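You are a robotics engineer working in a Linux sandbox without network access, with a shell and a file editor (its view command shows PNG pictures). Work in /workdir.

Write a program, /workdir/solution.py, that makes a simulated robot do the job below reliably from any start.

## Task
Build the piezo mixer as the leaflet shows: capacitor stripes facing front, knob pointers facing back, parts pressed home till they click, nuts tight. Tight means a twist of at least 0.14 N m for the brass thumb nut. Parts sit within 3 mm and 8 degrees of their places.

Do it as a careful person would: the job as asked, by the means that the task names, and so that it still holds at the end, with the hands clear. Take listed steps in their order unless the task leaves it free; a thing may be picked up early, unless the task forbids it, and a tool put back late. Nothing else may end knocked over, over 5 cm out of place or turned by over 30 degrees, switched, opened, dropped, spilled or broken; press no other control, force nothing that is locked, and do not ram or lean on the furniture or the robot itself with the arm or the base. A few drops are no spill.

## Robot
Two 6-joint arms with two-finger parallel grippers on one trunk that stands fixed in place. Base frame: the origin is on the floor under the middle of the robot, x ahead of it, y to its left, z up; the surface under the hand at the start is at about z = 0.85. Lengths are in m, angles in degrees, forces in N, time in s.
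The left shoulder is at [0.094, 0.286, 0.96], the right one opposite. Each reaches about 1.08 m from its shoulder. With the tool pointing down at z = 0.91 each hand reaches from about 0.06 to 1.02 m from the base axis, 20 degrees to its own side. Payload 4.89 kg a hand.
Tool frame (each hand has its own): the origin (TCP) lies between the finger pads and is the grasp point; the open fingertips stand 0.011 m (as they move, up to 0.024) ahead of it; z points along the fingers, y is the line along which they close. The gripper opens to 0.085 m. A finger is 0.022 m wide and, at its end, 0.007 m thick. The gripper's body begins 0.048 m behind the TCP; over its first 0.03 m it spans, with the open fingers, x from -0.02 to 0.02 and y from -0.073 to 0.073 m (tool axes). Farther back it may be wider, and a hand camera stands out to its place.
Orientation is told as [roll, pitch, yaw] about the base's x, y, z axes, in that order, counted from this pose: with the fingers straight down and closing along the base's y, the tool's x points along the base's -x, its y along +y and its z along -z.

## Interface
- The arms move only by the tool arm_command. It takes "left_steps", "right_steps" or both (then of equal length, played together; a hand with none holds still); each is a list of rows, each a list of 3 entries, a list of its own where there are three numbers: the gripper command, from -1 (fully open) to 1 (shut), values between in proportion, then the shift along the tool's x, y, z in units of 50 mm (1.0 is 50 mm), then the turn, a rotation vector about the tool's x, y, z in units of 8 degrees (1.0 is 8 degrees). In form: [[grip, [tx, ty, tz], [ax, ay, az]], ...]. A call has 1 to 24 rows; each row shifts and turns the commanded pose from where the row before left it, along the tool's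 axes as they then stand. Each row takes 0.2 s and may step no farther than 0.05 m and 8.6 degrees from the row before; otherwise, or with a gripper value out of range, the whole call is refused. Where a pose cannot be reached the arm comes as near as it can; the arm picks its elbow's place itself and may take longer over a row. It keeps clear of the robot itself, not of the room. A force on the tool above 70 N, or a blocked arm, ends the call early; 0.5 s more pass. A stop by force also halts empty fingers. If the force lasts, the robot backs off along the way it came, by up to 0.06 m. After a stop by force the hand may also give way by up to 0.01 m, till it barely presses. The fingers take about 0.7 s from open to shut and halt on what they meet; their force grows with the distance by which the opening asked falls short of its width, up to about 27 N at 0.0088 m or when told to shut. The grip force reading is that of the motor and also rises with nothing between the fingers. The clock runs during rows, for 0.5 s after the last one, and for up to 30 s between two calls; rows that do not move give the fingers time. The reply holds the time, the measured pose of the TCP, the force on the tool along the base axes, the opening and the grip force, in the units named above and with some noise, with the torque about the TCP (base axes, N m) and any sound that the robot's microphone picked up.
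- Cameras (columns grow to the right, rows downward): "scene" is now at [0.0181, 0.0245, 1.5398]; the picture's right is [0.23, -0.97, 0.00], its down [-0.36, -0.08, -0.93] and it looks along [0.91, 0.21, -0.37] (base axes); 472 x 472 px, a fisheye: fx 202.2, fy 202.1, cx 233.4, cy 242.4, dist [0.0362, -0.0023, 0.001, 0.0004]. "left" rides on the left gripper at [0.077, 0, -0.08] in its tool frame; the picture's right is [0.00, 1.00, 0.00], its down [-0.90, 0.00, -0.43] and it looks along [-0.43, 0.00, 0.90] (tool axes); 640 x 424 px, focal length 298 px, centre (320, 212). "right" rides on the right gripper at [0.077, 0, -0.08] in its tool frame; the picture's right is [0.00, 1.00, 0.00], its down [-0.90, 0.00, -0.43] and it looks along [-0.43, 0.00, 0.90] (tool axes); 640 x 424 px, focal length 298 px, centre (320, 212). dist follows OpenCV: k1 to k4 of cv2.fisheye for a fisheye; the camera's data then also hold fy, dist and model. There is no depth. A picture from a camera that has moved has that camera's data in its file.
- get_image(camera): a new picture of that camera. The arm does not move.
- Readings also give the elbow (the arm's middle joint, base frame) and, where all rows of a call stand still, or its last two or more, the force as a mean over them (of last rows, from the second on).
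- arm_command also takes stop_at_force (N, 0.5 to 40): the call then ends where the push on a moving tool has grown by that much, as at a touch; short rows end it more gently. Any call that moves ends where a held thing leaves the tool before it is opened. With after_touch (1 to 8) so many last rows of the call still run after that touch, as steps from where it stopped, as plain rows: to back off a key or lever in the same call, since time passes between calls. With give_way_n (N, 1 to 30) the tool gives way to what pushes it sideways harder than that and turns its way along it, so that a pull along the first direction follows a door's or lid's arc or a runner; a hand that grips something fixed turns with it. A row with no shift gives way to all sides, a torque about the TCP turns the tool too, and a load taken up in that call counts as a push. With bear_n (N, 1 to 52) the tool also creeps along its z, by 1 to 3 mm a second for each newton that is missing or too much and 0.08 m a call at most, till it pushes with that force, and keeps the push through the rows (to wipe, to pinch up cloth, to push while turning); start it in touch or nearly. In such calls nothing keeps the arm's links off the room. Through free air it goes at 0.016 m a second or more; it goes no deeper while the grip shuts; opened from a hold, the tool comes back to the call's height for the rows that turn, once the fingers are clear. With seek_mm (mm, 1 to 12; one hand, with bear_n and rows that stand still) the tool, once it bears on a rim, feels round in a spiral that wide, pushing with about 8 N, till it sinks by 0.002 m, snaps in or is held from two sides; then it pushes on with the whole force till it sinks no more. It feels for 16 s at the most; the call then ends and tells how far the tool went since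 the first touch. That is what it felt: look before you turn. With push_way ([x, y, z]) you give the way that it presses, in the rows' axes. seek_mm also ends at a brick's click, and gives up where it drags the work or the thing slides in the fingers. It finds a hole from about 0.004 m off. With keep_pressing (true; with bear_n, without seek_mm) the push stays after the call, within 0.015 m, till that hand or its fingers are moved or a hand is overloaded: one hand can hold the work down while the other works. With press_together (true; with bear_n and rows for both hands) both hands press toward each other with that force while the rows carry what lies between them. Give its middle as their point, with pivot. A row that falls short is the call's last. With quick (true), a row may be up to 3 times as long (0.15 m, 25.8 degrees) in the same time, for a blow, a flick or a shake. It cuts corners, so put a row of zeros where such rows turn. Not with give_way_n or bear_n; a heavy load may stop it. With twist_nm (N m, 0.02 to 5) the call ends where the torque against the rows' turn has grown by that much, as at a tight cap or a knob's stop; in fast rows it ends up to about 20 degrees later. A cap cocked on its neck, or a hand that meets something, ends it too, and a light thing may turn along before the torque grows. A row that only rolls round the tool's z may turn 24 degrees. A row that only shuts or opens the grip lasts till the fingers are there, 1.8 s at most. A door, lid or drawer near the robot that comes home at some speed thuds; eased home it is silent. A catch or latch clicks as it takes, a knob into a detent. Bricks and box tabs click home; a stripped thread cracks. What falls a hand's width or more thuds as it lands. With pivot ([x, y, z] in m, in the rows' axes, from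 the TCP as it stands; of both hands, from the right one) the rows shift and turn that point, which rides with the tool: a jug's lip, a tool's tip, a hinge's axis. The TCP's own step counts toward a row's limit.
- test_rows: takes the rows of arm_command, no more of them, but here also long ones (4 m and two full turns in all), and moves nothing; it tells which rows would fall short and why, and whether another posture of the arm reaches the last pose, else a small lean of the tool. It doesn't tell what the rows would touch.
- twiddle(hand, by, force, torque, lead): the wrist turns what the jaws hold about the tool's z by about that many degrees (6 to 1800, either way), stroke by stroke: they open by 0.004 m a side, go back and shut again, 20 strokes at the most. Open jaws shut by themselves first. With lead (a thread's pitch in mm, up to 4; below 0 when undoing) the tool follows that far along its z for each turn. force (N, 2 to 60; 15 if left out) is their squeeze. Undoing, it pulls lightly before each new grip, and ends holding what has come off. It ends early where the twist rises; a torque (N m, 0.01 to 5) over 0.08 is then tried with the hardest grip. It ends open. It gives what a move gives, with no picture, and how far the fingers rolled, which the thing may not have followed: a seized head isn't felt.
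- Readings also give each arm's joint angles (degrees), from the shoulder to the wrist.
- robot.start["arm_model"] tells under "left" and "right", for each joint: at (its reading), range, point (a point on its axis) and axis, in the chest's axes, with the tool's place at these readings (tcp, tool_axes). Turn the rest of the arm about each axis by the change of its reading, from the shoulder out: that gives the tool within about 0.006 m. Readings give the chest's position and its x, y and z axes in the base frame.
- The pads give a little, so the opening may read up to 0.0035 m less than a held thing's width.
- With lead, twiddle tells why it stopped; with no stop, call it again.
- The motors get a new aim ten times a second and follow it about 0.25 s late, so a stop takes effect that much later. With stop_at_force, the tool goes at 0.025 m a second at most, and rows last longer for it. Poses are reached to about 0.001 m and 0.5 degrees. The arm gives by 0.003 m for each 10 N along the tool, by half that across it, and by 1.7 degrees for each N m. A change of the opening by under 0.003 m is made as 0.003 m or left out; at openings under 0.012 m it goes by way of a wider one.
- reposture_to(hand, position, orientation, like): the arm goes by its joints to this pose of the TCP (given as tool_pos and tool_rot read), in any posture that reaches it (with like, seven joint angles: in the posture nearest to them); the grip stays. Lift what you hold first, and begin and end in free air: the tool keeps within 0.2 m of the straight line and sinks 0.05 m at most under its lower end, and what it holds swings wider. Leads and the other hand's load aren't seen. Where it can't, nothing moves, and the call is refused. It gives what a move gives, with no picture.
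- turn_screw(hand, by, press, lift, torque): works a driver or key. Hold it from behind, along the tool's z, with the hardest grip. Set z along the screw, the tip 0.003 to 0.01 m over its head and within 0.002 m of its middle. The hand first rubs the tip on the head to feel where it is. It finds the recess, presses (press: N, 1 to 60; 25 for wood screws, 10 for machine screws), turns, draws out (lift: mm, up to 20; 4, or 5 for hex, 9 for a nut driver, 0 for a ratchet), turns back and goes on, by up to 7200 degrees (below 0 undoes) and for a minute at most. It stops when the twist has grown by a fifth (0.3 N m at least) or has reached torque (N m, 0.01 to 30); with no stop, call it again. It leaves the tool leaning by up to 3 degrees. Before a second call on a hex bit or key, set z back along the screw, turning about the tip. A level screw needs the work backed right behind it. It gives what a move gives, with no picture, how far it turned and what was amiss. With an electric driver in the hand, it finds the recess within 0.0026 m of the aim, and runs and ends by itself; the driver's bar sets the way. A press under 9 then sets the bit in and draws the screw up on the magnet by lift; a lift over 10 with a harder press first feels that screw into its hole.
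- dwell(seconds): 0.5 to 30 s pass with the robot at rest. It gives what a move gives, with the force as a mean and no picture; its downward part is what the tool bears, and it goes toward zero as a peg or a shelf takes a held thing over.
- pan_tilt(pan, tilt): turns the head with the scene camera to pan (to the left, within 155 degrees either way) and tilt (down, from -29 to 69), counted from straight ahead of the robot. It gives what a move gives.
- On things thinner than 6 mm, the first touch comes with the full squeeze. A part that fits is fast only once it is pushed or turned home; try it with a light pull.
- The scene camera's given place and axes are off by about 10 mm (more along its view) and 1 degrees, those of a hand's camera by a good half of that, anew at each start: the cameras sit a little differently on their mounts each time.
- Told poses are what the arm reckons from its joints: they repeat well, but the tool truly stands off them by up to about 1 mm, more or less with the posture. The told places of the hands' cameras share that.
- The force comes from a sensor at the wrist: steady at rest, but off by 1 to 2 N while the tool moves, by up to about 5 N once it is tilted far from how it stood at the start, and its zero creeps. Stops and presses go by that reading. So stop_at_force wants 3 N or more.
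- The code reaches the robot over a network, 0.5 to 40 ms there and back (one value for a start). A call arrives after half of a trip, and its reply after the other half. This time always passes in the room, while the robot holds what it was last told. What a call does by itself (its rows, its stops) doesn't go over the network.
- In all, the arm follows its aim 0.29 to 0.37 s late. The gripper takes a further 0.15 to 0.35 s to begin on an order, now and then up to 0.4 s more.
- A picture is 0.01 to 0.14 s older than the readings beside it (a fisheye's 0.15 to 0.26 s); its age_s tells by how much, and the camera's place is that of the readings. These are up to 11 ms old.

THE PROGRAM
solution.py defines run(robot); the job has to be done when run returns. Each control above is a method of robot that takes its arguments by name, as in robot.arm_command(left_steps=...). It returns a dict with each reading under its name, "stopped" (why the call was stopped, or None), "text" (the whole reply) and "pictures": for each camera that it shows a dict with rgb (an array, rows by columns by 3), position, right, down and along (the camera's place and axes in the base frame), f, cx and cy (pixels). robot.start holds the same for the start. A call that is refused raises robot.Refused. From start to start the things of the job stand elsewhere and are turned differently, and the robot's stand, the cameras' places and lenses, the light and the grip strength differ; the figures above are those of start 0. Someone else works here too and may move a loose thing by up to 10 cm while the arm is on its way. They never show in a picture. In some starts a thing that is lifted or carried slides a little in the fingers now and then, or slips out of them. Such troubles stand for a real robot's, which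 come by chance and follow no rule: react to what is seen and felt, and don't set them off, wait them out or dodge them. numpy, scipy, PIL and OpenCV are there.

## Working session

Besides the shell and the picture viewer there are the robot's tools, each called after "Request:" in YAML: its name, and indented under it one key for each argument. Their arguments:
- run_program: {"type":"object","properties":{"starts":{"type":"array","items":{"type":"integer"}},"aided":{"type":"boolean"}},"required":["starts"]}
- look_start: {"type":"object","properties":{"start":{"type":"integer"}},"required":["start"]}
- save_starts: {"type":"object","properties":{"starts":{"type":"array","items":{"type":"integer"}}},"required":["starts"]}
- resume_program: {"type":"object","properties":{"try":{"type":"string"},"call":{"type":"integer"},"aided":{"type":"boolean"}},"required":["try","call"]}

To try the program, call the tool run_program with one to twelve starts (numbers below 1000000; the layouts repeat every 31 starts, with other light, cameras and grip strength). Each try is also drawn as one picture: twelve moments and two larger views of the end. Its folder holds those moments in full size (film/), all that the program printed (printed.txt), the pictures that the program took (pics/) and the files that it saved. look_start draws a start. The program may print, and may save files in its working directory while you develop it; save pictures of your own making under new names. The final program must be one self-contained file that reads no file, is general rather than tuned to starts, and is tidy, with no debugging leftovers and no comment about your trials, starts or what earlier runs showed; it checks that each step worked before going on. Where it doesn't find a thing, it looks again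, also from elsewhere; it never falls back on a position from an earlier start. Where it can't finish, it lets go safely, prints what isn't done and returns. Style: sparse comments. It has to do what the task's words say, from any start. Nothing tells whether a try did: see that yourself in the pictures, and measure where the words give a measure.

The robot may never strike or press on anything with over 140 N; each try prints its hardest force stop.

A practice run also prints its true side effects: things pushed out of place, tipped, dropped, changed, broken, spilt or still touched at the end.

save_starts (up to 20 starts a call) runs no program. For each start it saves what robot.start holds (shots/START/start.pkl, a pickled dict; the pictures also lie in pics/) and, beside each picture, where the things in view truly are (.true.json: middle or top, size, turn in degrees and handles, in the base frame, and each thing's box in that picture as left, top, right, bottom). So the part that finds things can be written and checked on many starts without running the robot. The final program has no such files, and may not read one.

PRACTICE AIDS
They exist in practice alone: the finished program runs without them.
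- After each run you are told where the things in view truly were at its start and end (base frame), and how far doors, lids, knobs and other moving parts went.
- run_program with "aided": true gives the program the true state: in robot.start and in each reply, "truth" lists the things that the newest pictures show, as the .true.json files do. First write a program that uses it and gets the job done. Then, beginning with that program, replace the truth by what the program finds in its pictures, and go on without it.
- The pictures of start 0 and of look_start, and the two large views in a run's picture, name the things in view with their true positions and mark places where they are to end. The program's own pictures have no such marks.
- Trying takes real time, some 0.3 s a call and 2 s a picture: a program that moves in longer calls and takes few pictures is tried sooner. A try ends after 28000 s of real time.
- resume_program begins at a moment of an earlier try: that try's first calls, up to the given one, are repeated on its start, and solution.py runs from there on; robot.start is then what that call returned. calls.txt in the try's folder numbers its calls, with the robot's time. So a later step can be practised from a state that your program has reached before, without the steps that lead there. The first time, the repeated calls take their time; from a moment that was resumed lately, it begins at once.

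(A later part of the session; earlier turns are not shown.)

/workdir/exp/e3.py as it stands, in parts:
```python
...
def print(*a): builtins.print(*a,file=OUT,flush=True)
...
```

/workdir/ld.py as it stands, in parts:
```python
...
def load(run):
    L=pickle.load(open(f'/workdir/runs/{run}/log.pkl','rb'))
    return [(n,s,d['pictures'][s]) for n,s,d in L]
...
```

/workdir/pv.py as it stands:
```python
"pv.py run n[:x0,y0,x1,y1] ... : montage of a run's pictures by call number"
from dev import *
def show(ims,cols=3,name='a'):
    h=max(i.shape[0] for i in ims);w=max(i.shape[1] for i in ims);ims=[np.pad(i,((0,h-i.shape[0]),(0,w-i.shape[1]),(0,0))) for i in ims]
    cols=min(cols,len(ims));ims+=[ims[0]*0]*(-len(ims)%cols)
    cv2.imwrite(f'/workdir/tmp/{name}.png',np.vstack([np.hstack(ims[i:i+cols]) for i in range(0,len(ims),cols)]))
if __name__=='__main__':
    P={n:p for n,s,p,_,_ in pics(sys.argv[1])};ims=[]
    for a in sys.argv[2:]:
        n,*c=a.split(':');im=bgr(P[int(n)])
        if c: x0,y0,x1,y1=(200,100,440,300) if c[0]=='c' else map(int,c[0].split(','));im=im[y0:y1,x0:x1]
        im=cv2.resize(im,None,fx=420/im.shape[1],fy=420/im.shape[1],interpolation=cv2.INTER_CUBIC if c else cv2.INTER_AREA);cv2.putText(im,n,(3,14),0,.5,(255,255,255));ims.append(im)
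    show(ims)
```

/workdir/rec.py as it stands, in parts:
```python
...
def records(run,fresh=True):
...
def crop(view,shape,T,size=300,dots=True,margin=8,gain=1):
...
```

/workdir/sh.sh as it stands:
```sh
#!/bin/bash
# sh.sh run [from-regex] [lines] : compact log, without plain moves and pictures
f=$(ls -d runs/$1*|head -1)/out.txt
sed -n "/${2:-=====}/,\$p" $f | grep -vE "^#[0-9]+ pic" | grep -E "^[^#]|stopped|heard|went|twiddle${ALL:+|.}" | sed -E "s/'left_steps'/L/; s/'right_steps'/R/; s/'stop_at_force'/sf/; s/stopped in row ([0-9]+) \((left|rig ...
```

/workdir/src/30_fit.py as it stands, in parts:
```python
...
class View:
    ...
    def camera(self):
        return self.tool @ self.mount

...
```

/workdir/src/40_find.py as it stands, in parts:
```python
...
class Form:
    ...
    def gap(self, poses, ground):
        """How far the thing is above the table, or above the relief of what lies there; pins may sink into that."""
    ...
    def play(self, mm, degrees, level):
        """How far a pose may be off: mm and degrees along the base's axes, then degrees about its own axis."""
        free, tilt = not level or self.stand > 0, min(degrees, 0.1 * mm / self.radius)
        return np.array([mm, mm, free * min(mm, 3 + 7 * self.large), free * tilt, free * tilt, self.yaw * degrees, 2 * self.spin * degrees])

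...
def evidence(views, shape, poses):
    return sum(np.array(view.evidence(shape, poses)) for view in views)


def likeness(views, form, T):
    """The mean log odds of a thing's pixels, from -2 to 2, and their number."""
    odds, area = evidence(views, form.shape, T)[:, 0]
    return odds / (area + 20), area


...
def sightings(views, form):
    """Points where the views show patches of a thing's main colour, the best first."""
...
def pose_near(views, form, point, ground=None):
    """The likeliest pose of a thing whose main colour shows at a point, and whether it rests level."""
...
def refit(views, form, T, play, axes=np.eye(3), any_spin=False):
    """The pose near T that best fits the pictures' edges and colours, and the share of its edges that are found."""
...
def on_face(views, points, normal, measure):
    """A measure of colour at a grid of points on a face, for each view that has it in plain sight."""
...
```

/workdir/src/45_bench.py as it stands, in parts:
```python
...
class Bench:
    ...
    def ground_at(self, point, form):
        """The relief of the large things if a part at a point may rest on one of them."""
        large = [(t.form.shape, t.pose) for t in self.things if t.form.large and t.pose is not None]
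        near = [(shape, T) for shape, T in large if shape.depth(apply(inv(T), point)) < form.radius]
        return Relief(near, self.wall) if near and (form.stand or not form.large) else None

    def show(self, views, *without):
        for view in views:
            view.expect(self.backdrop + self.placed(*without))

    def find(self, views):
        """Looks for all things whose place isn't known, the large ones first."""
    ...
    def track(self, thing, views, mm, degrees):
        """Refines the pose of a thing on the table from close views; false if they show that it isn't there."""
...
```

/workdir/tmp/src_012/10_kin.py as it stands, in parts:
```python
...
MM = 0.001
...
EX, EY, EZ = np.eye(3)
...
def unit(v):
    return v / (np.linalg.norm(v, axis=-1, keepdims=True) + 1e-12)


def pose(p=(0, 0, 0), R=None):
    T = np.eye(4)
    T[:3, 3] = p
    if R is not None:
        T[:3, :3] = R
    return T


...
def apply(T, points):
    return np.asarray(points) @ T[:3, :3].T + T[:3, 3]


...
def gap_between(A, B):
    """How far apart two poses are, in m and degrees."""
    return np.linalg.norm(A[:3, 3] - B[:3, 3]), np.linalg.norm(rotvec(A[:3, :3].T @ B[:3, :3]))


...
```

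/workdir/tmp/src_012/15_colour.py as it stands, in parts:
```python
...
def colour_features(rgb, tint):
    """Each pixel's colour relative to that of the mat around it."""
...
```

```bash
cd /workdir && cat src/55_grasp.py; grep -n "def finger_reach" -B3 -A22 src/25_parts.py
```

```text
FINGER_GAP, RELEASE_GAP = 5 * MM, 3.5 * MM


class Grasps:
    """Ways to pinch a part: tool poses in its frame, with widths and costs."""

    def __init__(self, pinches, angles=range(0, 360, 5)):
        """angles: of the fingers about the closing axis; at 0 they lie across the part, at 90 they point down it."""
        rows = []
        for axis, width, middle, deep, cost in pinches:
            for angle in angles:
                z = rot(axis, angle) @ np.cross(axis, EZ)
                rows.append(np.r_[np.cross(axis, z), axis, z, np.r_[middle, width, deep] * MM, cost])
        rows = np.array(rows)
        self.axes, self.middle = rows[:, :9].reshape(-1, 3, 3).transpose(0, 2, 1), rows[:, 9:12]
        self.width, self.deep, self.cost = rows[:, 12], rows[:, 13:14], rows[:, 14]

    def where(self, chosen):
        some = copy.copy(self)
        vars(some).update({name: values[chosen] for name, values in vars(self).items()})
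        return some

    def clear_of(self, floors):
        """Tool poses with the fingertips kept above floors (normal and height in the part's frame), and their costs."""
        x, y, z = np.moveaxis(self.axes, 2, 0)
        tip = self.middle + self.deep * z
        usable = np.ones(len(tip), bool)
        for normal, height in [*floors] * 2:
            low = tip @ normal - 11 * MM * np.abs(x @ normal) - (self.width / 2 + 12 * MM) * np.abs(y @ normal)
            way = normal - (y @ normal)[:, None] * y
            tip = tip + way * (np.maximum(height - low, 0) / np.maximum(way @ normal, 0.1))[:, None]
            usable &= z @ normal < -0.35
        past, aside = dot(tip - self.middle, z), np.abs(dot(tip - self.middle, x))
        usable &= (past > 0) & (aside < 11 * MM)
        tools = np.tile(np.eye(4), (len(tip), 1, 1))
        tools[:, :3, :3], tools[:, :3, 3] = self.axes, tip - finger_reach(self.width)[:, None] * z
        cost = self.cost + 0.4 * np.maximum(5 - past / MM, 0) + 0.3 * np.maximum(aside / MM - 5, 0)
        return tools[usable], self.width[usable], cost[usable]


def flat_pinches(axis, width, height, deep, cost=0.0, y=0.0):
    """Pinches of two faces at a height of the part (mm), with the fingertips reaching deep past that point."""
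    return [(s * axis, width, (0, y, height), deep, cost) for s in (-1, 1)]


def round_pinches(width, height, deep, cost=0.0, angles=range(0, 360, 10)):
    return [(rot(EZ, angle) @ EY, width, (0, 0, height), deep, cost) for angle in angles]


def loose_pinches(points):
    """Level pinches across a thing however it lies, given by points about its middle; skew ones cost more."""
    axes, pinches = np.array([rot(EZ, angle) @ EY for angle in range(0, 360, 10)]), []
    for aside in (0, -7, 7):
        spans = [points[np.abs(points @ np.cross(axis, EZ) / MM - aside) < 11] @ axis / MM for axis in axes]
        widths = np.array([np.ptp(span) for span in spans])
        skew = widths - np.min([np.roll(widths, k) for k in range(-4, 5)], 0)
        pinches += [(axis, np.ceil(width), axis * (span.min() + width / 2) + aside * np.cross(axis, EZ) + 2 * EZ,
                     9, (extra + abs(aside)) / 2) for axis, span, width, extra in zip(axes, spans, widths, skew)]
    return pinches


def level_floor(at, height=TABLE):
    """A plane just over a height, in the frame of a part at a pose."""
    return at[2, :3], height + 2 * MM - at[2, 3]


def posture(side, tools, lift=0.05):
    """Joint angles at tool poses, and what each costs: infinite where it, or the way up from it, is out of reach."""
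    q, fine = joints_for(side, tools)
    high, fine_high = joints_for(side, shifted(tools, lift * EZ))
    lean = np.degrees(np.arccos(np.clip(-tools[:, 2, 2], -1, 1)))
    cost = (lean / 30) ** 2 + np.maximum(30 - high[:, 2], 0) / 10 + np.maximum(np.abs(q[:, 5]) - 150, 0) / 15
    return q, np.where(fine & fine_high & (lean < 68) & (np.abs(high - q).max(1) < 45), cost, np.inf)


class Carry:
    """One hand's plan to take a part from one pose to another."""

    def __init__(self, arm, grasp, width, end, cost):
        self.arm, self.grasp, self.width, self.end, self.cost = arm, grasp, width, end, cost
        self.loose = False


def plan_carry(arm, grasps, start, ends, floors, relief, extra=None):
    """The cheapest carry from start to any of ends, or None; extra gives further costs of grasps."""
    around = relief.under(start[:3, 3] + 0.022 * SPINS[::9, :3, 0], 4).round(3)
    heights = {TABLE, *around[around < start[2, 3] + 0.02].astype(float).round(3)}
    held, width, cost = map(np.concatenate, zip(*(grasps.clear_of([level_floor(start, h), *floors]) for h in heights)))
    if not len(held):
        return None
    q_pick, pick_cost = posture(arm.side, start @ held)
    cost = cost + pick_cost + 6 * np.abs((start @ held)[:, 2, 1]) + np.abs(q_pick[:, 5] - arm.joints[5]) / 600
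    if extra:
        cost = cost + extra(held)
    usable = np.isfinite(cost) & relief.arm_clear(arm.side, q_pick)
    if not usable.any():
        return None
    held, width, cost, q_pick = held[usable], width[usable], cost[usable], q_pick[usable]
    places = (np.array(ends)[:, None] @ held).reshape(-1, 4, 4)
    of = np.tile(np.arange(len(held)), len(ends))
    q_place, place_cost = posture(arm.side, places)
    total = cost[of] + place_cost + np.abs(q_place[:, 5] - q_pick[of, 5]) / 400
    order = np.argsort(total)[:np.isfinite(total).sum()]
    pick_room, best = np.full(len(held), -1), None
    for first in range(0, len(order), 60):
        batch = order[first:first + 60]
        if best and total[batch[0]] >= best.cost:
            break
        batch = batch[relief.arm_clear(arm.side, q_place[batch])]
        for w in np.unique(width[of[batch]]):
            some = batch[width[of[batch]] == w]
            new = np.unique(of[some][pick_room[of[some]] < 0])
            pick_room[new] = relief.room_for(start @ held[new], w + 2 * FINGER_GAP, w)
            some = some[pick_room[of[some]] > 0]
            for k, room in zip(some, relief.room_for(places[some], w + 2 * RELEASE_GAP, w)):
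                price = total[k] + 1.5 * (2 - pick_room[of[k]]) + 0.7 * (2 - room)
                if room and (best is None or price < best.cost):
                    best = Carry(arm, held[of[k]], w, ends[k // len(held)], price)
    return best
88-    return [box(0, 0, 136, 124, 0, 3, "pink"), box(0, -35.5, 136, 53, 3, 14, "pink"), box(0, 41, 136, 42, 3, 14, "pink"), *slits]
89-
90-
91:def finger_reach(opening):
92-    """How far the fingertips stand ahead of the TCP."""
93-    return (np.sqrt(57.5**2 - (opening / MM / 2 - 5.5) ** 2) - 33) * MM
94-
95-
96-def fingertip_solids(opening):
97-    half, tip = opening / MM / 2, finger_reach(opening) / MM
98-    corner = [(6 + 5 * math.cos(a), tip - 5 + 5 * math.sin(a)) for a in np.radians((0, 30, 60, 90))]
99-    outline = [(-11, tip - 37.5), (11, tip - 37.5), *corner, *[(-x, z) for x, z in corner[::-1]]]
100-    upright = pose(R=rot(EX, 90))
101-    layers = ((half, half + 1.4), (half + 1.4, half + 6.6))
102-    return [Solid(outline, *sorted((s * a, s * b)), "pad", at=upright) for s in (-1, 1) for a, b in layers]
103-
104-
105-def finger_solids(opening, shut=None):
106-    """Both fingers with their links, as they sweep from opening to shut; the first four are the fingertips."""
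107-    shut = opening if shut is None else shut
108-    inner, half, tip, back = shut / MM / 2, opening / MM / 2, finger_reach(shut) / MM, finger_reach(opening) / MM
109-    layers = ((11, [(inner, back - 38), (half + 8, back - 38), (half + 7, tip), (inner, tip)]),
110-              (10, [(half + 6, back - 47), (half + 31, back - 47), (half + 10, back - 13), (half + 6, back - 10)]),
111-              (14, [(inner, back - 51), (half + 32, back - 57), (half + 31, back - 47), (half + 22, back - 33),
112-                    (inner, back - 37)]),
113-              (20, [(6, -90), (62, -90), (max(62, half + 31), -72), (half + 31, back - 54), (inner, back - 50),
```

```bash
cd /workdir && W=170 bash sh.sh 021_start45 "===== nut" 200 | grep -v "^ alt\|track chassis\|stroke\|twist" | head -44
```

```text
===== nut cpu 130
plan nut True [('left', (0.8), ([0 , 0 , 26.3, 0 , 0 , -10 ]))]
 track nut [1.8 -0.6 0 0 0 0 ] f0.74 l1.82 749 E[1.4 -0.2 0 ] tilt 0/0 yaw 0.0
 track nut [0.2 -0.2 0 0 0 0 ] f0.72 l1.85 1347 E[1.6 -0.4 0 ] tilt 0/0 yaw 0.0
 held nut [0 0 0 0 0 -0] f0.73 l1.79 E[1.5 -0.4 0 ] tilt 0/0 yaw 0.0
#555 t968.5 {L: 4} p[0.6636, -0.0462, 0.9719] F[-0.1, -0.1, -0.6] w0.0 g25.4 the held thing left the tool
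TROUBLE the nut slipped out of the fingers
found nut [699.7 -39.7 860 ] [0 -10 -0] True 1.81 E[1.7 -0.7 0 ] tilt 90/90 yaw 0.0
found nut [684.2 2.9 855 ] [0 0 -10] True 1.84 E[-0.8 -0.1 0 ] tilt 180/0 yaw 0.0
found nut [697.5 -39.3 860 ] [0 10 0] True 1.82 E[-0.5 -0.3 0 ] tilt 90/90 yaw 0.0
found nut [726.2 -63.4 855 ] [0 0 10] True 1.78 E[0.2 0.6 0 ] tilt 0/0 yaw 0.0
plan nut True [('left', (0.8), ([0 , 0 , 26.3, 0 , 0 , -10 ]))]
 track nut [1 -1.2 0 0 0 0 ] f0.76 l1.80 751 E[1.2 -0.7 0 ] tilt 0/0 yaw 0.0
 track nut [0 0.8 0 0 0 0 ] f0.70 l1.84 1354 E[1.2 0.2 0 ] tilt 0/0 yaw 0.0
 held nut [-0.1 -0.1 0 0 0 0 ] f0.75 l1.78 E[0.5 -0.6 0 ] tilt 0/0 yaw 0.0
 held nut [0.1 -0.1 0 0 0 0 ] f0.78 l1.64 E[0.2 0.8 0 ] tilt 0/1 yaw 0.0
 held nut [0.1 0 0 0 0 0 ] f0.78 l1.62 E[0.1 0.8 0.3] tilt 0/1 yaw 0.0
#586 t1020.7 {L: 7, sf: 5} p[0.7081, 0.2916, 0.9433] F[-0.2, -0.1, 0.5] w19.9 g31.5 STOP@5
 touched [0.4 -0.1 5.2 0.4 -0.2 0.1] E[-0.2 0.2 -0.4] tilt 0/0 yaw 0.0
 pressed False [0.4 -0.1 5.1 0.3 -0.3 0.1] E[-0.2 0.2 -0.5] tilt 0/0 yaw 0.0
#591 t1035.3 {L: 6, sf: 4} p[0.7083, 0.2918, 0.9423] F[-0.8, -0.3, -0.6] w19.9 g31.9 STOP@6
#592 t1036.6 {L: 6, sf: 4} p[0.7083, 0.2918, 0.9423] F[-0.8, -0.4, -1.0] w19.9 g32.2 STOP@4
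 seated nut [0 0.1 -0.5 0 0 0 ] f0.76 l1.39 E[0.7 -1.4 -1.1] tilt 0/0 yaw 0.0
===== nut cpu 135
plan nut True [('left', (0.8), ([0 , 0 , 26.3, 0 , 0 , -10 ]))]
 track nut [1 -1.2 0 0 0 0 ] f0.68 l1.80 754 E[-0.1 -0.4 0 ] tilt 0/0 yaw 0.0
 track nut [0.2 0.1 0 0 0 0 ] f0.68 l1.84 1352 E[0.1 -0.3 0 ] tilt 0/0 yaw 0.0
 held nut [0.2 0 0 0 0 0 ] f0.78 l1.74 E[0.7 -0.1 0 ] tilt 0/0 yaw 0.0
 held nut [-0.2 -0.1 0 0 0 0 ] f0.74 l1.44 E[0.1 0.8 0.4] tilt 0/0 yaw 0.0
 held nut [0 -0.1 0 0 0 0 ] f0.73 l1.44 E[-0.2 1 -0.7] tilt 0/0 yaw 0.0
#644 t1147.1 {L: 7, sf: 5} p[0.7089, 0.0583, 0.9456] F[-0.3, -0.1, -0.4] w19.9 g31.7 STOP@5
 touched [-0.4 0 7.4 0 0 0.1] E[0.3 1 -0.3] tilt 0/1 yaw 0.0
 pressed False [-0.7 -0.4 5 -0.1 0.1 0 ] E[0 0.6 -0.7] tilt 0/0 yaw 0.0
#649 t1161.0 {L: 6, sf: 4} p[0.7082, 0.0574, 0.9427] F[-0.8, -0.1, 0.0] w19.9 g31.6 STOP@3
#650 t1162.3 {L: 6, sf: 4} p[0.7082, 0.0575, 0.9427] F[-0.7, -0.2, -0.7] w19.9 g31.2 STOP@4
 seated nut [-0.1 -0.2 -0.4 0 0 0 ] f0.72 l1.61 E[0.7 -0.5 -1 ] tilt 0/0 yaw 0.0
===== nut cpu 216
plan nut False [('right', (5.6), ([4.8, 4 , -19.2, -1.3, -1.1, 9.8]))]
 track nut [0.3 0.2 0 0 0 0 ] f0.84 l1.82 813 E[-0.5 0 0 ] tilt 180/0 yaw 0.0
 track nut [-0.2 0 0 0 0 0 ] f0.82 l1.83 1355 E[-0.7 0 0 ] tilt 180/0 yaw 0.0
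#695 t1276.2 {R: 13, sf: 4} p[0.4862, -0.0192, 0.876] F[-1.0, 0.0, 2.0] w19.9 g32.1 STOP@9
found nut [490.9 -35.6 860 ] [0 10 -0] True 1.44 E[-0.1 0.4 0 ] tilt 90/90 yaw 0.0
found nut [491.5 -36.5 860 ] [0 10 0] True 1.72 E[0.5 -0.5 0 ] tilt 90/90 yaw 0.0
plan nut False [('right', (4.2), ([0 , 20.9, 16.5, 0 , -9.4, -3.4]))]
```

```bash
cd /workdir && W=160 bash sh.sh 021_start45 "===== capacitor" 400 | grep -v "^ alt\|track chassis\|stroke\|twist\| end f" | sed -n '7,88p'
```

```text
TROUBLE the cap slipped out of the fingers
found cap [758.3 335.3 860.7] [7.1 -7.1 0 ] True 1.91 E[-0.7 -1.7 -0.3] tilt 90/90 yaw 89.6
found cap [758.3 340.3 869.6] [-5.2 -4.1 -7.5] False 1.02 E[-0.7 3.3 8.6] tilt 139/90 yaw 70.9
plan cap True [('left', (2.3), ([3.7, 0 , 29.3, -2.6, 0 , -9.7]))]
 track cap [-2.4 0.9 0 0 0 -9.8] f0.72 l1.28 1634 E[-0.4 -0.4 0 ] tilt 0/0 yaw -5.5
 track cap [0.4 0.2 0 0 0 -0.9] f0.69 l1.44 2805 E[0 -0.2 0 ] tilt 0/0 yaw -6.4
 held cap [0.2 0.1 0 0 0 0 ] f0.58 l1.07 E[-0.4 -0.1 0 ] tilt 0/1 yaw -6.4
 held cap [0.1 0.1 0 0.1 0 -0.2] f0.60 l0.14 E[0.1 0.1 -0.8] tilt 0/1 yaw -6.0
 held cap [0 0 0 0 0 -0.1] f0.58 l0.13 E[0.3 -0.5 -0.1] tilt 0/1 yaw -5.9
#77 t139.7 {L: 6, sf: 5} p[0.8213, 0.1629, 0.9131] F[-0.5, -0.1, -0.3] w21.6 g31.6 STOP@4
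 touched [-0.2 -0.6 7.3 -0.2 -0.2 0.3] E[0.4 -0.8 -0.7] tilt 0/1 yaw -6.9
#78 t156.9 {L: 6, 'bear_n': 12, 'seek_mm': 2} p[0.8187, 0.1612, 0.911] F[-1.3, -0.1, 11.5] w21.6 g32.0 went: [-0.0022, -0.002, -0.002]
 pressed False [-0.7 -1.2 4.8 0.6 -0.6 -0.6] E[-0.1 0.4 -2.3] tilt 1/0 yaw -6.8
 held cap [-0.5 -0.1 -0.1 0.1 0 -0.2] f0.45 l-0.07 E[-0.2 -0.1 -2.3] tilt 1/0 yaw -6.6
#82 t162.3 {L: 6, sf: 4} p[0.8213, 0.1632, 0.9116] F[-2.3, 0.3, 8.4] w21.6 g32.1 STOP@2
#83 t163.2 {L: 6, sf: 4} p[0.8212, 0.1632, 0.9116] F[-0.6, 2.9, 1.0] w21.6 g32.2 STOP@2
 seated cap [-1.3 -0.2 0.4 0 0 -102.8] f0.19 l-0.88 E[4.6 18.5 2.4] tilt 0/67 yaw 30.8
TROUBLE the cap isn't in its seat
found cap [817.3 146.6 888.3] [0 0 -10] True 1.24 E[1.3 -1.4 5.3] tilt 180/67 yaw 76.5
found cap [816.9 141.7 887.3] [9.3 0.6 -3.7] False 1.03 E[0.9 -6.3 4.3] tilt 112/67 yaw -5.8
plan cap True [('left', (1.3), ([16.2, 1.4, -4 , -10 , -0.9, 0 ])), ('right', (11.2), ([1 , -5.9, 29.6, -0.7, 4.2, -9.1]))]
 track cap [-0.9 23.7 -9.6 -176.3 2.7 3.8] f0.77 l0.78 1839 E[-0.1 0.6 0.9] tilt 72/67 yaw -7.0
plan cap True [('left', (6.2), ([-20.9, -7.6, -2 , 9.4, 3.4, 0 ])), ('right', (10.1), ([1.3, -7.6, 32.6, -0.7, 4.2, -9.1]))]
 track cap [-1 0.4 0.8 0 -3 1.3] f0.72 l0.56 1651 E[-1 1 1.7] tilt 72/67 yaw -6.7
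 track cap [-0.1 -22.8 7.7 -179.6 4.2 6.7] f0.72 l0.48 2697 E[-0.9 -4.7 3.8] tilt 108/67 yaw -6.6
plan cap True [('left', (1.2), ([16.3, 0 , -4 , -10 , 0 , 0 ])), ('right', (10.7), ([1 , -5.9, 29.6, -0.7, 4.2, -9.1]))]
 track cap [0.8 22.2 -8.5 -179 6.4 13.3] f0.77 l0.63 1834 E[-0.3 0.4 0.8] tilt 72/67 yaw -6.8
plan cap True [('left', (5.7), ([-20.4, -7.4, -2.2, 9.4, 3.4, 0 ])), ('right', (10.1), ([1.3, -7.6, 32.6, -0.7, 4.2, -9.1]))]
 track cap [-0.1 0.6 0.9 -0.3 4.6 -1.7] f0.73 l0.58 1655 E[-0.5 1.1 1.8] tilt 72/67 yaw -7.0
 track cap [-0.5 -22.7 8.1 174.9 -14.9 -35.1] f0.70 l0.54 2688 E[-0.6 -4.7 4.2] tilt 109/67 yaw -7.0
plan cap True [('left', (1.3), ([16 , -2.8, -4 , -9.8, 1.7, 0 ])), ('right', (11.0), ([2.3, -6.2, 37.1, -1.2, 3.2, -9.4]))]
 track cap [1.2 21.9 -8.6 -175.2 14.3 30.9] f0.76 l0.56 1842 E[0.2 0.3 1.3] tilt 72/67 yaw -7.6
plan cap False [('left', (0.1), ([-16.2, -2.9, 14.2, 9.4, 1.6, -3 ]))]
 track cap [-0.9 -0.7 -0.8 -6.9 -1 1.6] f0.67 l0.74 2122 E[-0.5 -0.1 1.5] tilt 65/67 yaw -6.4
 track cap [0.1 0 0 -0.6 -0.7 0.7] f0.66 l0.85 3046 E[-0.4 0 1.6] tilt 65/67 yaw -6.1
#127 t241.8 {L: 12, sf: 4} p[0.4902, 0.0297, 0.8809] F[-0.1, 0.2, 0.6] w22.1 g32.2 STOP@8
found cap [486.6 23.9 865.9] [0 0 -10] True 1.58 E[-0.4 -2.1 4.9] tilt 180/90 yaw -73.6
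found cap [488.1 26.1 860.5] [-9.5 3 0 ] True 1.61 E[1.1 0.1 -0.5] tilt 90/90 yaw -89.7
plan cap True [('right', (0.5), ([-16 , 4.3, -4 , 9.7, -2.6, 0 ])), ('left', (6.6), ([0 , 0 , 34.3, 0 , 0 , -10 ]))]
 track cap [-0.4 -0.9 0 0 0 -0.3] f0.74 l1.42 1276 E[0.6 -0.8 -0.5] tilt 90/90 yaw 90.0
 track cap [-0.2 0.2 0 0 0 -0.1] f0.73 l1.32 2320 E[0.4 -0.6 -0.5] tilt 90/90 yaw 89.9
 held cap [-0.2 0.1 0 0 0 0 ] f0.63 l0.58 E[-0.7 -0.8 -0.5] tilt 90/90 yaw 89.7
#148 t272.4 {R: 24} p[0.4904, 0.0403, 0.956] F[0.3, -0.9, 0.3] w0.0 g26.0 heard: thud the held thing left the tool
TROUBLE the cap slipped out of the fingers
found cap [519.6 -66.2 860.8] [-4.8 -8.8 0 ] True 1.67 E[0.6 -2.2 -0.2] tilt 90/90 yaw -90.0
found cap [519.4 -65.8 860.7] [-5.7 -8.2 0 ] True 0.93 E[0.4 -1.8 -0.3] tilt 90/90 yaw -89.5
plan cap True [('right', (0.3), ([-9.3, -13.3, -4 , 5.7, 8.2, 0 ])), ('left', (5.5), ([0 , 0 , 34.3, 0 , 0 , -10 ]))]
 track cap [-0.4 0.9 0 0 0 -1.1] f0.76 l1.55 1283 E[-0.2 -0.8 -0.3] tilt 90/90 yaw 89.4
 track cap [-0.2 -0.2 0 0 0 0.5] f0.75 l1.52 2286 E[-0.2 -1.1 -0.3] tilt 90/90 yaw 90.0
 held cap [-0.2 -0.2 0 0 0 0 ] f0.69 l0.76 E[-0.5 -0.2 -0.2] tilt 90/90 yaw 89.9
 held cap [-0.1 0.1 0 0 0 0 ] f0.69 l-0.64 E[-0.3 1.1 0.2] tilt 45/45 yaw 0.5
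 offered [0.5 -0.7 0.2 0 -0.5 -0.5] f0.74 l1.26 E[1.2 0.4 0.4] tilt 45/45 yaw -0.1
 offered [0.1 0 0 0 0.2 0.1] f0.71 l1.34 E[0.2 0.4 0.4] tilt 45/45 yaw 0.1
 held cap [0 -0.1 0 0 0 -0.1] f0.74 l1.08 E[1.1 0.3 0.4] tilt 45/45 yaw 0.4
 held cap [0.1 -0.1 0 0 0 0.7] f0.75 l-0.87 E[-0.3 -0.4 0.2] tilt 0/0 yaw -0.9
 held cap [-0.1 0 0 0 0 0.3] f0.76 l-0.47 E[-0.2 -0.3 0.4] tilt 0/0 yaw -0.5
#194 t351.4 {L: 6, sf: 5} p[0.8219, 0.1668, 0.916] F[0.5, -0.3, 0.9] w22.1 g32.2 STOP@5
 touched [-0.3 0.1 6.5 0.5 0 0.2] E[0.2 -0.3 0.5] tilt 1/1 yaw -1.0
#195 t368.6 {L: 6, 'bear_n': 12, 'seek_mm': 2} p[0.8217, 0.1668, 0.9128] F[2.7, 3.5, 6.3] w22.1 g31.8 went: [-0.0001, -0.0001, -0.0031]
#196 t371.3 {L: 10, 'bear_n': 26.322} p[0.8217, 0.1669, 0.9051] F[-0.4, 4.3, 24.3] w22.1 g31.7 heard: snap
 pressed True [-0.3 0.1 -4.4 0.3 -0.5 0.1] E[0.2 -0.4 -4.4] tilt 1/1 yaw -0.1
 seated cap [-0.2 -0.2 0.9 0 0 -1.7] f0.65 l-0.59 E[0.2 -0.5 0.8] tilt 0/0 yaw -1.9
===== cap cpu 94
plan cap False [('left', (0.1), ([-10.6, -8.8, -6.5, 5.2, 4.1, 7.5]))]
 track cap [0.5 -2.9 2.7 17.8 6 -9.1] f0.64 l1.57 928 E[-1.4 2 10 ] tilt 153/90 yaw 80.6
plan cap False [('left', (0.0), ([-8.4, -2.7, -8.2, 4.4, 1.2, 8.9]))]
 track cap [-0.7 -1.3 1 12.3 -5.2 -20.1] f0.53 l1.50 921 E[-2 1.1 10.9] tilt 153/90 yaw 86.6
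plan cap False [('left', (0.2), ([-11.2, 2.5, -7.4, 5.9, -1.4, 7.9]))]
 track cap [1 -0.5 1 -16.3 9.1 29.4] f0.61 l1.46 912 E[-1.3 0.2 11.9] tilt 155/90 yaw 78.1
plan cap False [('left', (0.0), ([-6.5, -3.7, -6.6, 3.7, 2 , 9 ]))]
 track cap [-0.6 1.9 -0.8 12.1 -6.8 -25.4] f0.61 l1.55 937 E[-1.8 2.2 11.1] tilt 154/90 yaw 81.6
plan cap False [('left', (0.0), ([-8 , 0.2, -7.3, 4.4, -0.3, 9 ]))]
 track cap [-0.3 -1.6 1 -2.9 0.9 11.2] f0.52 l1.49 932 E[-1.9 1 12.1] tilt 154/90 yaw 86.7
 track cap [-2.5 -0.1 -1.5 0 -0.6 0.3] f0.53 l1.46 1488 E[-4.3 1 10.6] tilt 153/90 yaw 87.4
#215 t396.1 {L: 1} p[0.7552, 0.3389, 0.8957] F[-0.2, -0.1, 1.5] w0.0 g25.3 the held thing left the tool
TROUBLE the fingers didn't close on the cap as expected
found cap [759.7 333.3 863.4] [8.2 -4.7 -3.2] False 1.45 E[0.7 -0.7 2.4] tilt 109/90 yaw -86.3
plan cap False [('left', (2.7), ([13.6, -8 , 4.7, -8.2, 4.7, 3.2]))]
 track cap [0.1 0 -0.7 -4.2 7 0.4] f0.73 l1.88 1264 E[0.6 -0.9 2.7] tilt 102/90 yaw -84.6
 track cap [0.3 0.9 -0.6 -0.8 1.7 0.3] f0.60 l1.76 2278 E[0.8 -0.1 2.4] tilt 100/90 yaw -84.1
#236 t433.0 {L: 12, sf: 4} p[0.4894, -0.0397, 0.8811] F[0.1, 0.0, 0.5] w33.6 g31.9 STOP@9
found cap [494.8 -37.6 860.8] [7.5 -6.6 0 ] True 1.65 E[-1.2 -0.6 -0.2] tilt 90/90 yaw 89.7
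```

```bash
cd /workdir && export OMP_NUM_THREADS=1 PYTHONPATH=/workdir:$PYTHONPATH; cat > tmp/n1.py <<'E'
from rec import *
ims=[]
for n,name,b,args,truth,tn in records('021_start45'):
    if 49<=n<=62 and name=='find':
        a=args();lost=[t for t in b.things if t.pose is None];print(n,[t.name for t in lost],len(a[0]))
        if not any(t.name=='capacitor' for t in lost): continue
        t=[t for t in lost if t.name=='capacitor'][0]
        for k in range(4):
            for x in lost: x.pose=None
            b.find(a[0])
            if t.pose is not None: print('  ',(t.middle*1000).round(1),t.pose[2,:3].round(2),t.level,likeness(a[0],t.form,t.pose))
            if k==0 and t.pose is not None: ims+=[crop(v,t.form.shape,t.pose,margin=40) for v in a[0]]
show(ims[:8],4)
E
python tmp/n1.py 2>&1 | tail -20
```

```text
54 ['capacitor'] 1
   [758.3 335.3 860.7] [ 0.71 -0.71 -0.  ] True (np.float32(1.8947712), np.float32(623.89))
   [758.3 335.3 860.7] [ 0.71 -0.71 -0.  ] True (np.float32(1.8947182), np.float32(623.9634))
   [758.3 335.3 860.8] [ 0.7  -0.71  0.  ] True (np.float32(1.8958464), np.float32(622.98035))
   [758.3 335.4 860.8] [ 0.71 -0.71  0.  ] True (np.float32(1.8948264), np.float32(623.6313))
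54 [] 1
59 ['capacitor'] 2
   [757.8 339.  867.1] [ 0.55 -0.55 -0.62] False (np.float32(1.2720807), np.float32(3673.3025))
   [758.1 340.3 869.5] [-0.54 -0.4  -0.74] False (np.float32(1.2303152), np.float32(3591.1362))
   [758.7 337.6 864.9] [ 0.63 -0.52 -0.58] False (np.float32(1.3501137), np.float32(3632.64))
   [760.7 339.4 869.9] [ 0.59 -0.5  -0.63] False (np.float32(1.22882), np.float32(3760.6514))
62 [] 1
```

View /workdir/tmp/a.png

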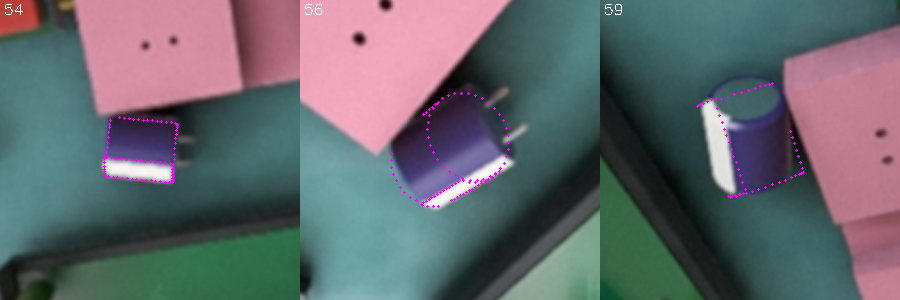

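```bash
cd /workdir && export OMP_NUM_THREADS=1 PYTHONPATH=/workdir:$PYTHONPATH; cat > tmp/n2.py <<'E'
from rec import *
for n,name,b,args,truth,tn in records('021_start45'):
    if n==59 and name=='find':
        a=args();views=a[0];t=[t for t in b.things if t.pose is None][0];f=t.form
        b.show(views)
        T,fo=refit(views,f,t.last_seen,f.play(2,3,True));print('old',(apply(T,f.middle)*1000).round(1),fo,likeness(views,f,T),evidence(views,f.sketch,T[None])[:,0])
        g=b.ground_at(apply(T,f.middle),f);print('gap',f.gap(T,g)*1000)
        rack=b.things[1];print(rack.middle*1000,[x for x in truth if 'rack' in x['name'] or 'foam' in x['name']])
        for p in sightings(views,f):
            if np.linalg.norm(p-apply(T,f.middle))>.04: continue
            print('sight',p*1000)
            for gg in (g,None):
              for k in range(2):
                X,lv=pose_near(views,f,p,gg);X,fo=refit(views,f,X,f.play(1,2,lv));print('   ',gg is not None,(apply(X,f.middle)*1000).round(1),X[2,:3].round(2),lv,round(fo,2),likeness(views,f,X),evidence(views,f.sketch,X[None])[:,0])
E
python tmp/n2.py 2>&1 | tail -20; grep -n "class Relief" -A42 src/50_room.py
```

```text
old [758.8 335.6 860.7] 0.4967547017170484 (np.float32(0.890585), np.float32(4306.033)) [4047.86 4516.61]
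gap [-0.01]
[805.45 417.37 857.  ] []
sight [756.23 337.41 860.47]
    True [753.1 337.8 862.1] [-0.76 -0.63  0.14] False 0.49 (np.float32(1.1375276), np.float32(4225.89)) [5034.35 4455.17]
    True [760.3 336.4 864.8] [ 0.67 -0.26  0.7 ] False 0.39 (np.float32(1.1419778), np.float32(4573.011)) [5274.21 4865.11]
    False [752.6 337.6 860.7] [-0.78 -0.63  0.  ] True 0.46 (np.float32(1.0476947), np.float32(4004.8423)) [4368.15 4218.9 ]
    False [752.3 337.4 860.7] [-0.75 -0.66  0.  ] True 0.48 (np.float32(1.0580387), np.float32(3996.3438)) [4392.33 4216.51]
21:class Relief:
22-    """The heights of everything on the table in cells of 1 mm, and the wall on the left."""
23-
24-    CORNER, CELLS = np.array([0.1, -0.6]), (1280, 1440)
25-
26-    def __init__(self, placed, wall):
27-        self.wall = wall
28-        height = np.full(self.CELLS, TABLE, np.float32)
29-        for corners in sorted((apply(T, c) for shape, T in placed for c in shape.corners), key=lambda c: c[:, 2].max()):
30-            outline = np.rint(hull((corners[:, :2] - self.CORNER)[:, ::-1] / MM - 0.5)).astype(np.int32)
31-            cv2.fillConvexPoly(height, outline, max(TABLE, corners[:, 2].max()))
32-        self.maps = {0: (height, 1)}
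33-
34-    def widened(self, mm):
35-        if mm not in self.maps:
36-            cell = 1 if mm < 6 else 2 if mm < 20 else 8
37-            coarse = cv2.dilate(self.maps[0][0], np.ones((cell, cell), np.uint8), anchor=(0, 0))[::cell, ::cell]
38-            self.maps[mm] = cv2.dilate(coarse, disc(round(mm / cell))), cell
39-        return self.maps[mm]
40-
41-    def under(self, points, mm):
42-        height, cell = self.widened(mm)
43-        i, j = (np.clip(((points[..., k] - self.CORNER[k]) / (cell * MM)).astype(np.int32), 0, height.shape[k] - 1)
44-                for k in (0, 1))
45-        return height[i, j]
46-
47-    def above(self, poses, points, mm):
48-        """For each pose: how far the points stay above all that lies within mm to their side."""
49-        poses = np.float32(poses).reshape(-1, 4, 4)
50-        world = points @ poses[:, :3, :3].transpose(0, 2, 1) + poses[:, None, :3, 3]
51-        clear = (world[..., 2] - self.under(world, mm)).min(1)
52-        return np.where(world[..., 1].max(1) < self.wall - 5 * MM, clear, -1)
53-
54-    def arm_clear(self, side, q):
55-        points = arm_points(side, q)
56-        return ((points[..., 2] - 0.055 > self.under(points, 48)) & (points[..., 1] < self.wall - 0.055)).all(1)
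57-
58-    def room_for(self, tools, opening, shut, margin=2):
59-        """0 where the hand doesn't fit at a tool pose, 1 where it just fits, 2 where it has room to spare."""
60-        tips, rest = hand_points(round(opening / MM), round(shut / MM))
61-        fits = (self.above(tools, tips, margin) > (margin - 1.5) * MM) & (self.above(tools, rest, 3 * margin) > 1.5 * margin * MM)
62-        room = fits.astype(int)
63-        if fits.any():
```

```bash
cd /workdir && export OMP_NUM_THREADS=1 PYTHONPATH=/workdir:$PYTHONPATH; cat > tmp/n3.py <<'E'
from rec import *
for n,name,b,args,truth,tn in records('021_start45'):
    if n==59 and name=='find':
        a=args();views=a[0];t=[t for t in b.things if t.pose is None][0];f=t.form
        b.show(views)
        T,fo=refit(views,f,t.last_seen,f.play(2,3,True))
        ims=[crop(v,f.shape,T,margin=20) for v in views]
        for v in views:
            x,fx=refit([v],f,T,f.play(2,3,True),any_spin=False);print(fx,likeness([v],f,x),apply(x,f.middle)*1000,gap_between(T,x))
            ims.append(crop(v,f.shape,x,margin=20))
            print([np.median(x) for e,h in ((1,24.9e-3),(-1,0)) for x in on_face([v],apply(T,np.array([[(x,y,0) for x in range(-5,6)] for y in range(-5,6)])*MM+h*EZ),e*T[:3,2],blueness)])
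        rack=b.things[1];b.show(views,rack)
        ims+=[crop(v,rack.form.shape,rack.pose,margin=0) for v in views]
        show(ims,4)
E
python tmp/n3.py 2>&1 | tail -20; cat src/15_colour.py
```

```text
0.6673027118372238 (np.float32(1.7299451), np.float32(1831.9845)) [758.67 335.63 860.71] (np.float64(0.00015713653047200697), np.float64(3.0481727676194996))
[]
0.633502580722085 (np.float32(0.4229652), np.float32(2411.414)) [760.47 335.87 860.7 ] (np.float64(0.0016593417761212677), np.float64(3.70253615508624))
[np.float32(0.0095550995)]


# Colours relative to the mat's: redness, blueness and log brightness, then the lower triangle of their spread.
PAINTS = {
    "mat": (-0.001, 0.001, 0.005, 0.015, 0, 0.013, 0.002, 0.004, 0.132),
    "pad": (0.136, 0.002, -0.569, 0.023, -0.002, 0.017, 0.219, 0.114, 0.422),
    "paper": (0.159, -0.007, 0.686, 0.013, -0.002, 0.013, 0, 0.003, 0.155),
    "black": (0.095, -0.01, -0.617, 0.071, 0.002, 0.035, 0.217, 0.017, 0.356),
    "board": (-0.145, -0.14, -0.489, 0.099, 0.03, 0.024, 0.108, -0.02, 0.256),
    "red": (0.535, -0.017, 0.037, 0.068, -0.003, 0.014, 0.004, 0.004, 0.157),
    "yellow": (0.271, -0.22, 0.427, 0.028, -0.029, 0.026, 0.027, 0.016, 0.161),
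    "green": (-0.154, -0.185, -0.172, 0.047, 0.024, 0.023, 0.064, -0.022, 0.154),
    "blue": (-0.036, 0.214, -0.041, 0.031, -0.019, 0.029, 0.067, 0.026, 0.154),
    "white": (0.16, -0.018, 0.58, 0.024, 0.001, 0.022, 0.085, 0.062, 0.3),
    "steel": (0.083, -0.014, -0.089, 0.064, 0.004, 0.024, 0.303, 0.047, 0.271),
    "brass": (0.25, -0.156, -0.026, 0.064, -0.015, 0.03, 0.16, 0.076, 0.195),
    "teal": (-0.118, -0.002, -0.46, 0.072, 0.003, 0.029, 0.161, 0.244, 0.394),
    "purple": (0.214, 0.102, -0.056, 0.049, 0.025, 0.064, -0.108, -0.168, 0.223),
    "pin": (0.12, -0.015, 0.35, 0.05, 0, 0.02, 0.15, 0, 0.3),
    "lid": (0.15, -0.025, 0.1, 0.035, 0.01, 0.025, 0.1, 0, 0.25),
    "orange": (0.417, -0.128, 0.285, 0.043, -0.02, 0.015, 0.049, -0.005, 0.151),
    "grey": (0.159, -0.007, 0.686, 0.013, -0.002, 0.013, 0, 0.003, 0.155),
    "cream": (0.196, -0.065, 0.805, 0.015, -0.004, 0.014, 0.005, 0.005, 0.16),
    "contacts": (0.151, -0.112, -0.17, 0.06, -0.02, 0.024, 0.089, 0.001, 0.194),
    "pink": (0.31, 0.031, 0.476, 0.016, 0, 0.012, -0.024, -0.012, 0.184),
}
PAINT = {name: index for index, name in enumerate(PAINTS)}
BIN_LOW, BIN_STEP, BINS = np.float32([-0.7, -0.7, -2.4]), np.float32([0.0175, 0.0175, 0.15]), (96, 80, 28)


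def likelihoods():
    """Log likelihoods of colour codes: for each paint, and for a pixel that probably shows that paint."""
    centres = BIN_LOW + BIN_STEP * (np.indices(BINS, np.float32).reshape(3, -1).T + 0.5)
    rows = []
    for numbers in PAINTS.values():
        root = np.zeros((3, 3))
        root[np.tril_indices(3)] = numbers[3:]
        distance = (((centres - numbers[:3]) @ np.linalg.inv(root).T) ** 2).sum(1)
        rows.append(0.075 / root.diagonal().prod() * (1 + distance / 4) ** -3.5)
    rows = np.float32(rows)
    other = 0.1 * rows.mean(0) + 0.02
    return np.log(rows + 0.5 * other), np.log(0.8 * rows + other)


LIKELIHOOD, GROUND = likelihoods()


def disc(radius):
    return cv2.getStructuringElement(cv2.MORPH_ELLIPSE, (2 * radius + 1, 2 * radius + 1))


def mat_tint(rgb):
    """The mat's colour, with green as 1, in a picture that shows much of it."""
    rgb = rgb[rgb[..., 1] > 35] + 1
    ratio = rgb / rgb[:, 1:2]
    ratio = ratio[(np.abs(np.log(ratio) - (-0.5, 0, 0)) < 0.27).all(1)]
    return np.median(ratio, 0) if len(ratio) > 1000 else np.float32([0.6, 1, 1])


def colour_features(rgb, tint):
    """Each pixel's colour relative to that of the mat around it."""
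    rgb = cv2.GaussianBlur(rgb, (0, 0), 0.6) / np.float32(tint)
    total = rgb.sum(2) + 25
    chroma, level = (rgb[..., ::2] - rgb[..., 1:2]) / total[..., None], np.log(total)
    mat = cv2.erode(np.float32(np.abs(chroma).max(2) < 0.04), disc(2))
    small = cv2.resize(np.dstack([mat * level, mat]), None, fx=0.125, fy=0.125, interpolation=cv2.INTER_AREA)
    near = cv2.GaussianBlur(small, (0, 0), 4) + 0.05 * cv2.GaussianBlur(small, (0, 0), 16)
    near += 0.01 * small.mean((0, 1)) + np.float32([1e-4 * level.mean(), 1e-4])
    return np.dstack([chroma, level - cv2.resize(near[..., 0] / near[..., 1], level.shape[::-1])])


def colour_codes(rgb, tint):
    bins = ((colour_features(rgb, tint) - BIN_LOW) / BIN_STEP).astype(np.int32)
    return np.ravel_multi_index(np.moveaxis(bins, 2, 0), BINS, mode="clip").astype(np.int32)
```

View /workdir/tmp/a.png

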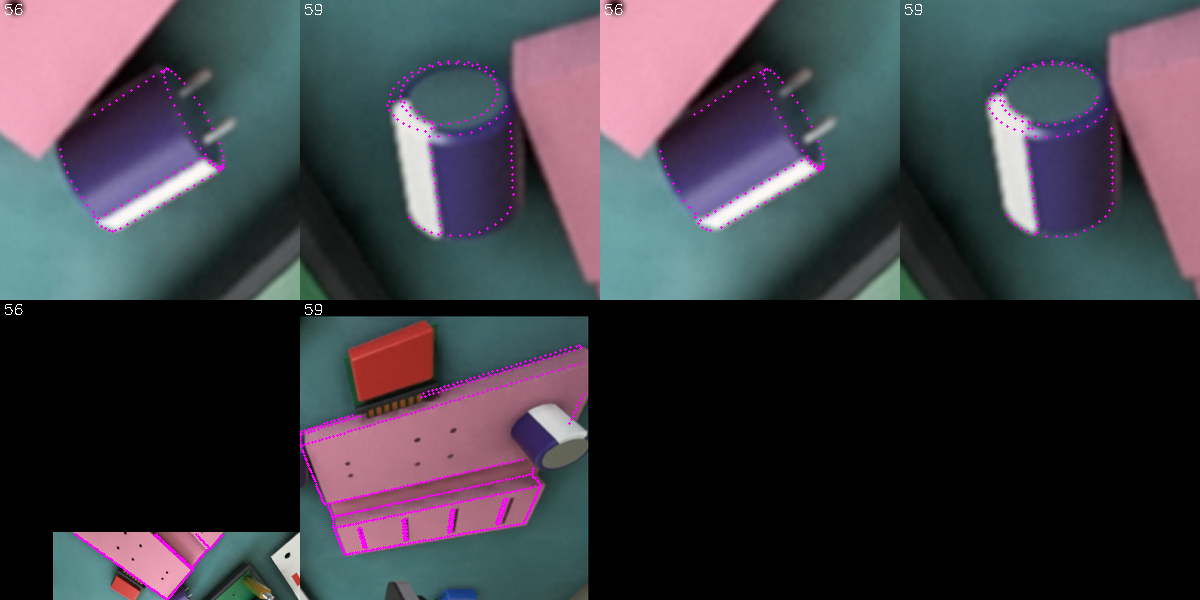

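```bash
cd /workdir && export OMP_NUM_THREADS=1 PYTHONPATH=/workdir:$PYTHONPATH; cat > tmp/n4.py <<'E'
from rec import *
face=np.array([[(x,y,0) for x in range(-5,6)] for y in range(-5,6)])*MM
ims=[]
for n,name,b,args,truth,tn in records('021_start45'):
    if 90<=n<=125 and tn=='capacitor' and name=='track':
        a=args();t=a[0];v=a[1][0];b.track(*a);T=t.pose
        print(n,T[2,2].round(2),[(e,round(float(np.median(x)),3),round(unit(v.camera[:3,3]-t.middle)@(e*T[:3,2]),2)) for e,h in ((1,24.9e-3),(-1,0)) for x in on_face([v],apply(T,face+h*EZ),e*T[:3,2],blueness)])
        ims.append(crop(v,t.form.shape,T,margin=20))
show(ims[:8],4)
E
python tmp/n4.py 2>&1 | tail -20
```

```text
98 0.44 [(1, -0.031, np.float64(0.69))]
101 0.31 []
103 -0.31 [(1, 0.006, np.float64(0.54))]
107 0.3 [(1, -0.033, np.float64(0.59))]
110 0.31 []
112 -0.33 [(1, 0.009, np.float64(0.54))]
116 0.3 [(1, -0.032, np.float64(0.59))]
118 0.42 [(1, -0.035, np.float64(0.78))]
120 0.43 [(1, -0.032, np.float64(0.78))]
```

View /workdir/tmp/a.png

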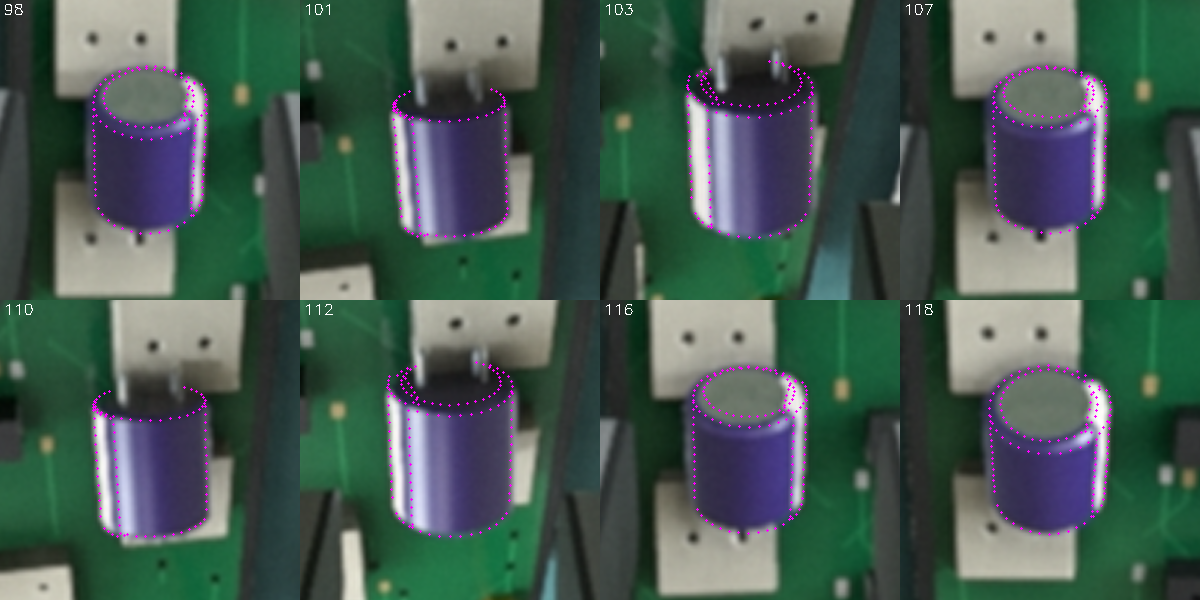

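```bash
cd /workdir && export OMP_NUM_THREADS=1 PYTHONPATH=/workdir:$PYTHONPATH; cat > tmp/n5.py <<'E'
from rec import *
face=np.array([[(x,y,0) for x in range(-5,6)] for y in range(-5,6)])*MM
out=[]
for d in sorted(glob.glob('runs/01[89]_*')+glob.glob('runs/02*')):
  run=os.path.basename(d)
  try: R=records(run)
  except Exception as e: continue
  for n,name,b,args,truth,tn in R:
    if tn=='capacitor' and name=='track':
        a=args();t=a[0]
        if abs(t.pose[2,2])>.9: continue
        v=a[1][0];b.show([v],t);T,_=refit([v],t.form,t.pose,t.form.play(3,8,t.level)*(1,1,1,1,1,1,0))
        for e,h in ((1,24.9e-3),(-1,0)):
            fs=[on_face([v],apply(T,face+h*EZ),e*T[:3,2],lambda v:colour_features(v.rgb,v.tint)[...,k]) for k in range(3)]
            if fs[0]: out.append((run,n,e,[float(np.median(f[0])) for f in fs],crop(v,t.form.shape,T,size=100,dots=False,margin=6)))
pickle.dump(out,open('tmp/ends.pkl','wb'));print(len(out))
E
time python tmp/n5.py 2>&1 | tail -3; python - <<'E'
import pickle,cv2,numpy as np
out=pickle.load(open('/workdir/tmp/ends.pkl','rb'));out.sort(key=lambda o:o[3][1])
ims=[]
for run,n,e,f,im in out[-72:]:
    im=np.vstack([im,np.zeros((16,100,3),'u1')]);cv2.putText(im,f'{f[0]*100:.0f} {f[1]*100:.1f} {f[2]:.1f}',(1,112),0,.42,(255,255,255));ims.append(im)
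while len(ims)%12: ims.append(0*ims[0])
cv2.imwrite('/workdir/tmp/a.png',np.vstack([np.hstack(ims[i:i+12]) for i in range(0,len(ims),12)]))
E
```

```text
    run=os.path.basename(d)
        ^^
NameError: name 'os' is not defined. Did you forget to import 'os'?
real	0m2.152s
user	0m2.052s
sys	0m0.094s
Traceback (most recent call last):
  File "<stdin>", line 2, in <module>
FileNotFoundError: [Errno 2] No such file or directory: '/workdir/tmp/ends.pkl'
```

```bash
cd /workdir && export OMP_NUM_THREADS=1 PYTHONPATH=/workdir:$PYTHONPATH; sed -i '1a import os' tmp/n5.py; time python tmp/n5.py 2>&1 | tail -3; cat > tmp/n6.py <<'E'
import pickle,cv2,numpy as np
out=pickle.load(open('/workdir/tmp/ends.pkl','rb'));out.sort(key=lambda o:o[3][1])
ims=[]
for run,n,e,f,im in out[-72:]:
    im=np.vstack([im,np.zeros((16,100,3),'u1')]);cv2.putText(im,f'{f[0]*100:.0f} {f[1]*100:.1f} {f[2]:.1f}',(1,112),0,.42,(255,255,255));ims.append(im)
while len(ims)%12: ims.append(0*ims[0])
cv2.imwrite('/workdir/tmp/a.png',np.vstack([np.hstack(ims[i:i+12]) for i in range(0,len(ims),12)]))
E
python tmp/n6.py
```

```text
    view.expect(self.backdrop + self.placed(*without))
                ^^^^^^^^^^^^^
AttributeError: 'Bench' object has no attribute 'backdrop'
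real	0m2.228s
user	0m2.103s
sys	0m0.124s
Traceback (most recent call last):
  File "/workdir/tmp/n6.py", line 2, in <module>
    out=pickle.load(open('/workdir/tmp/ends.pkl','rb'));out.sort(key=lambda o:o[3][1])
                    ~~~~^^^^^^^^^^^^^^^^^^^^^^^^^^^^^^
FileNotFoundError: [Errno 2] No such file or directory: '/workdir/tmp/ends.pkl'
```

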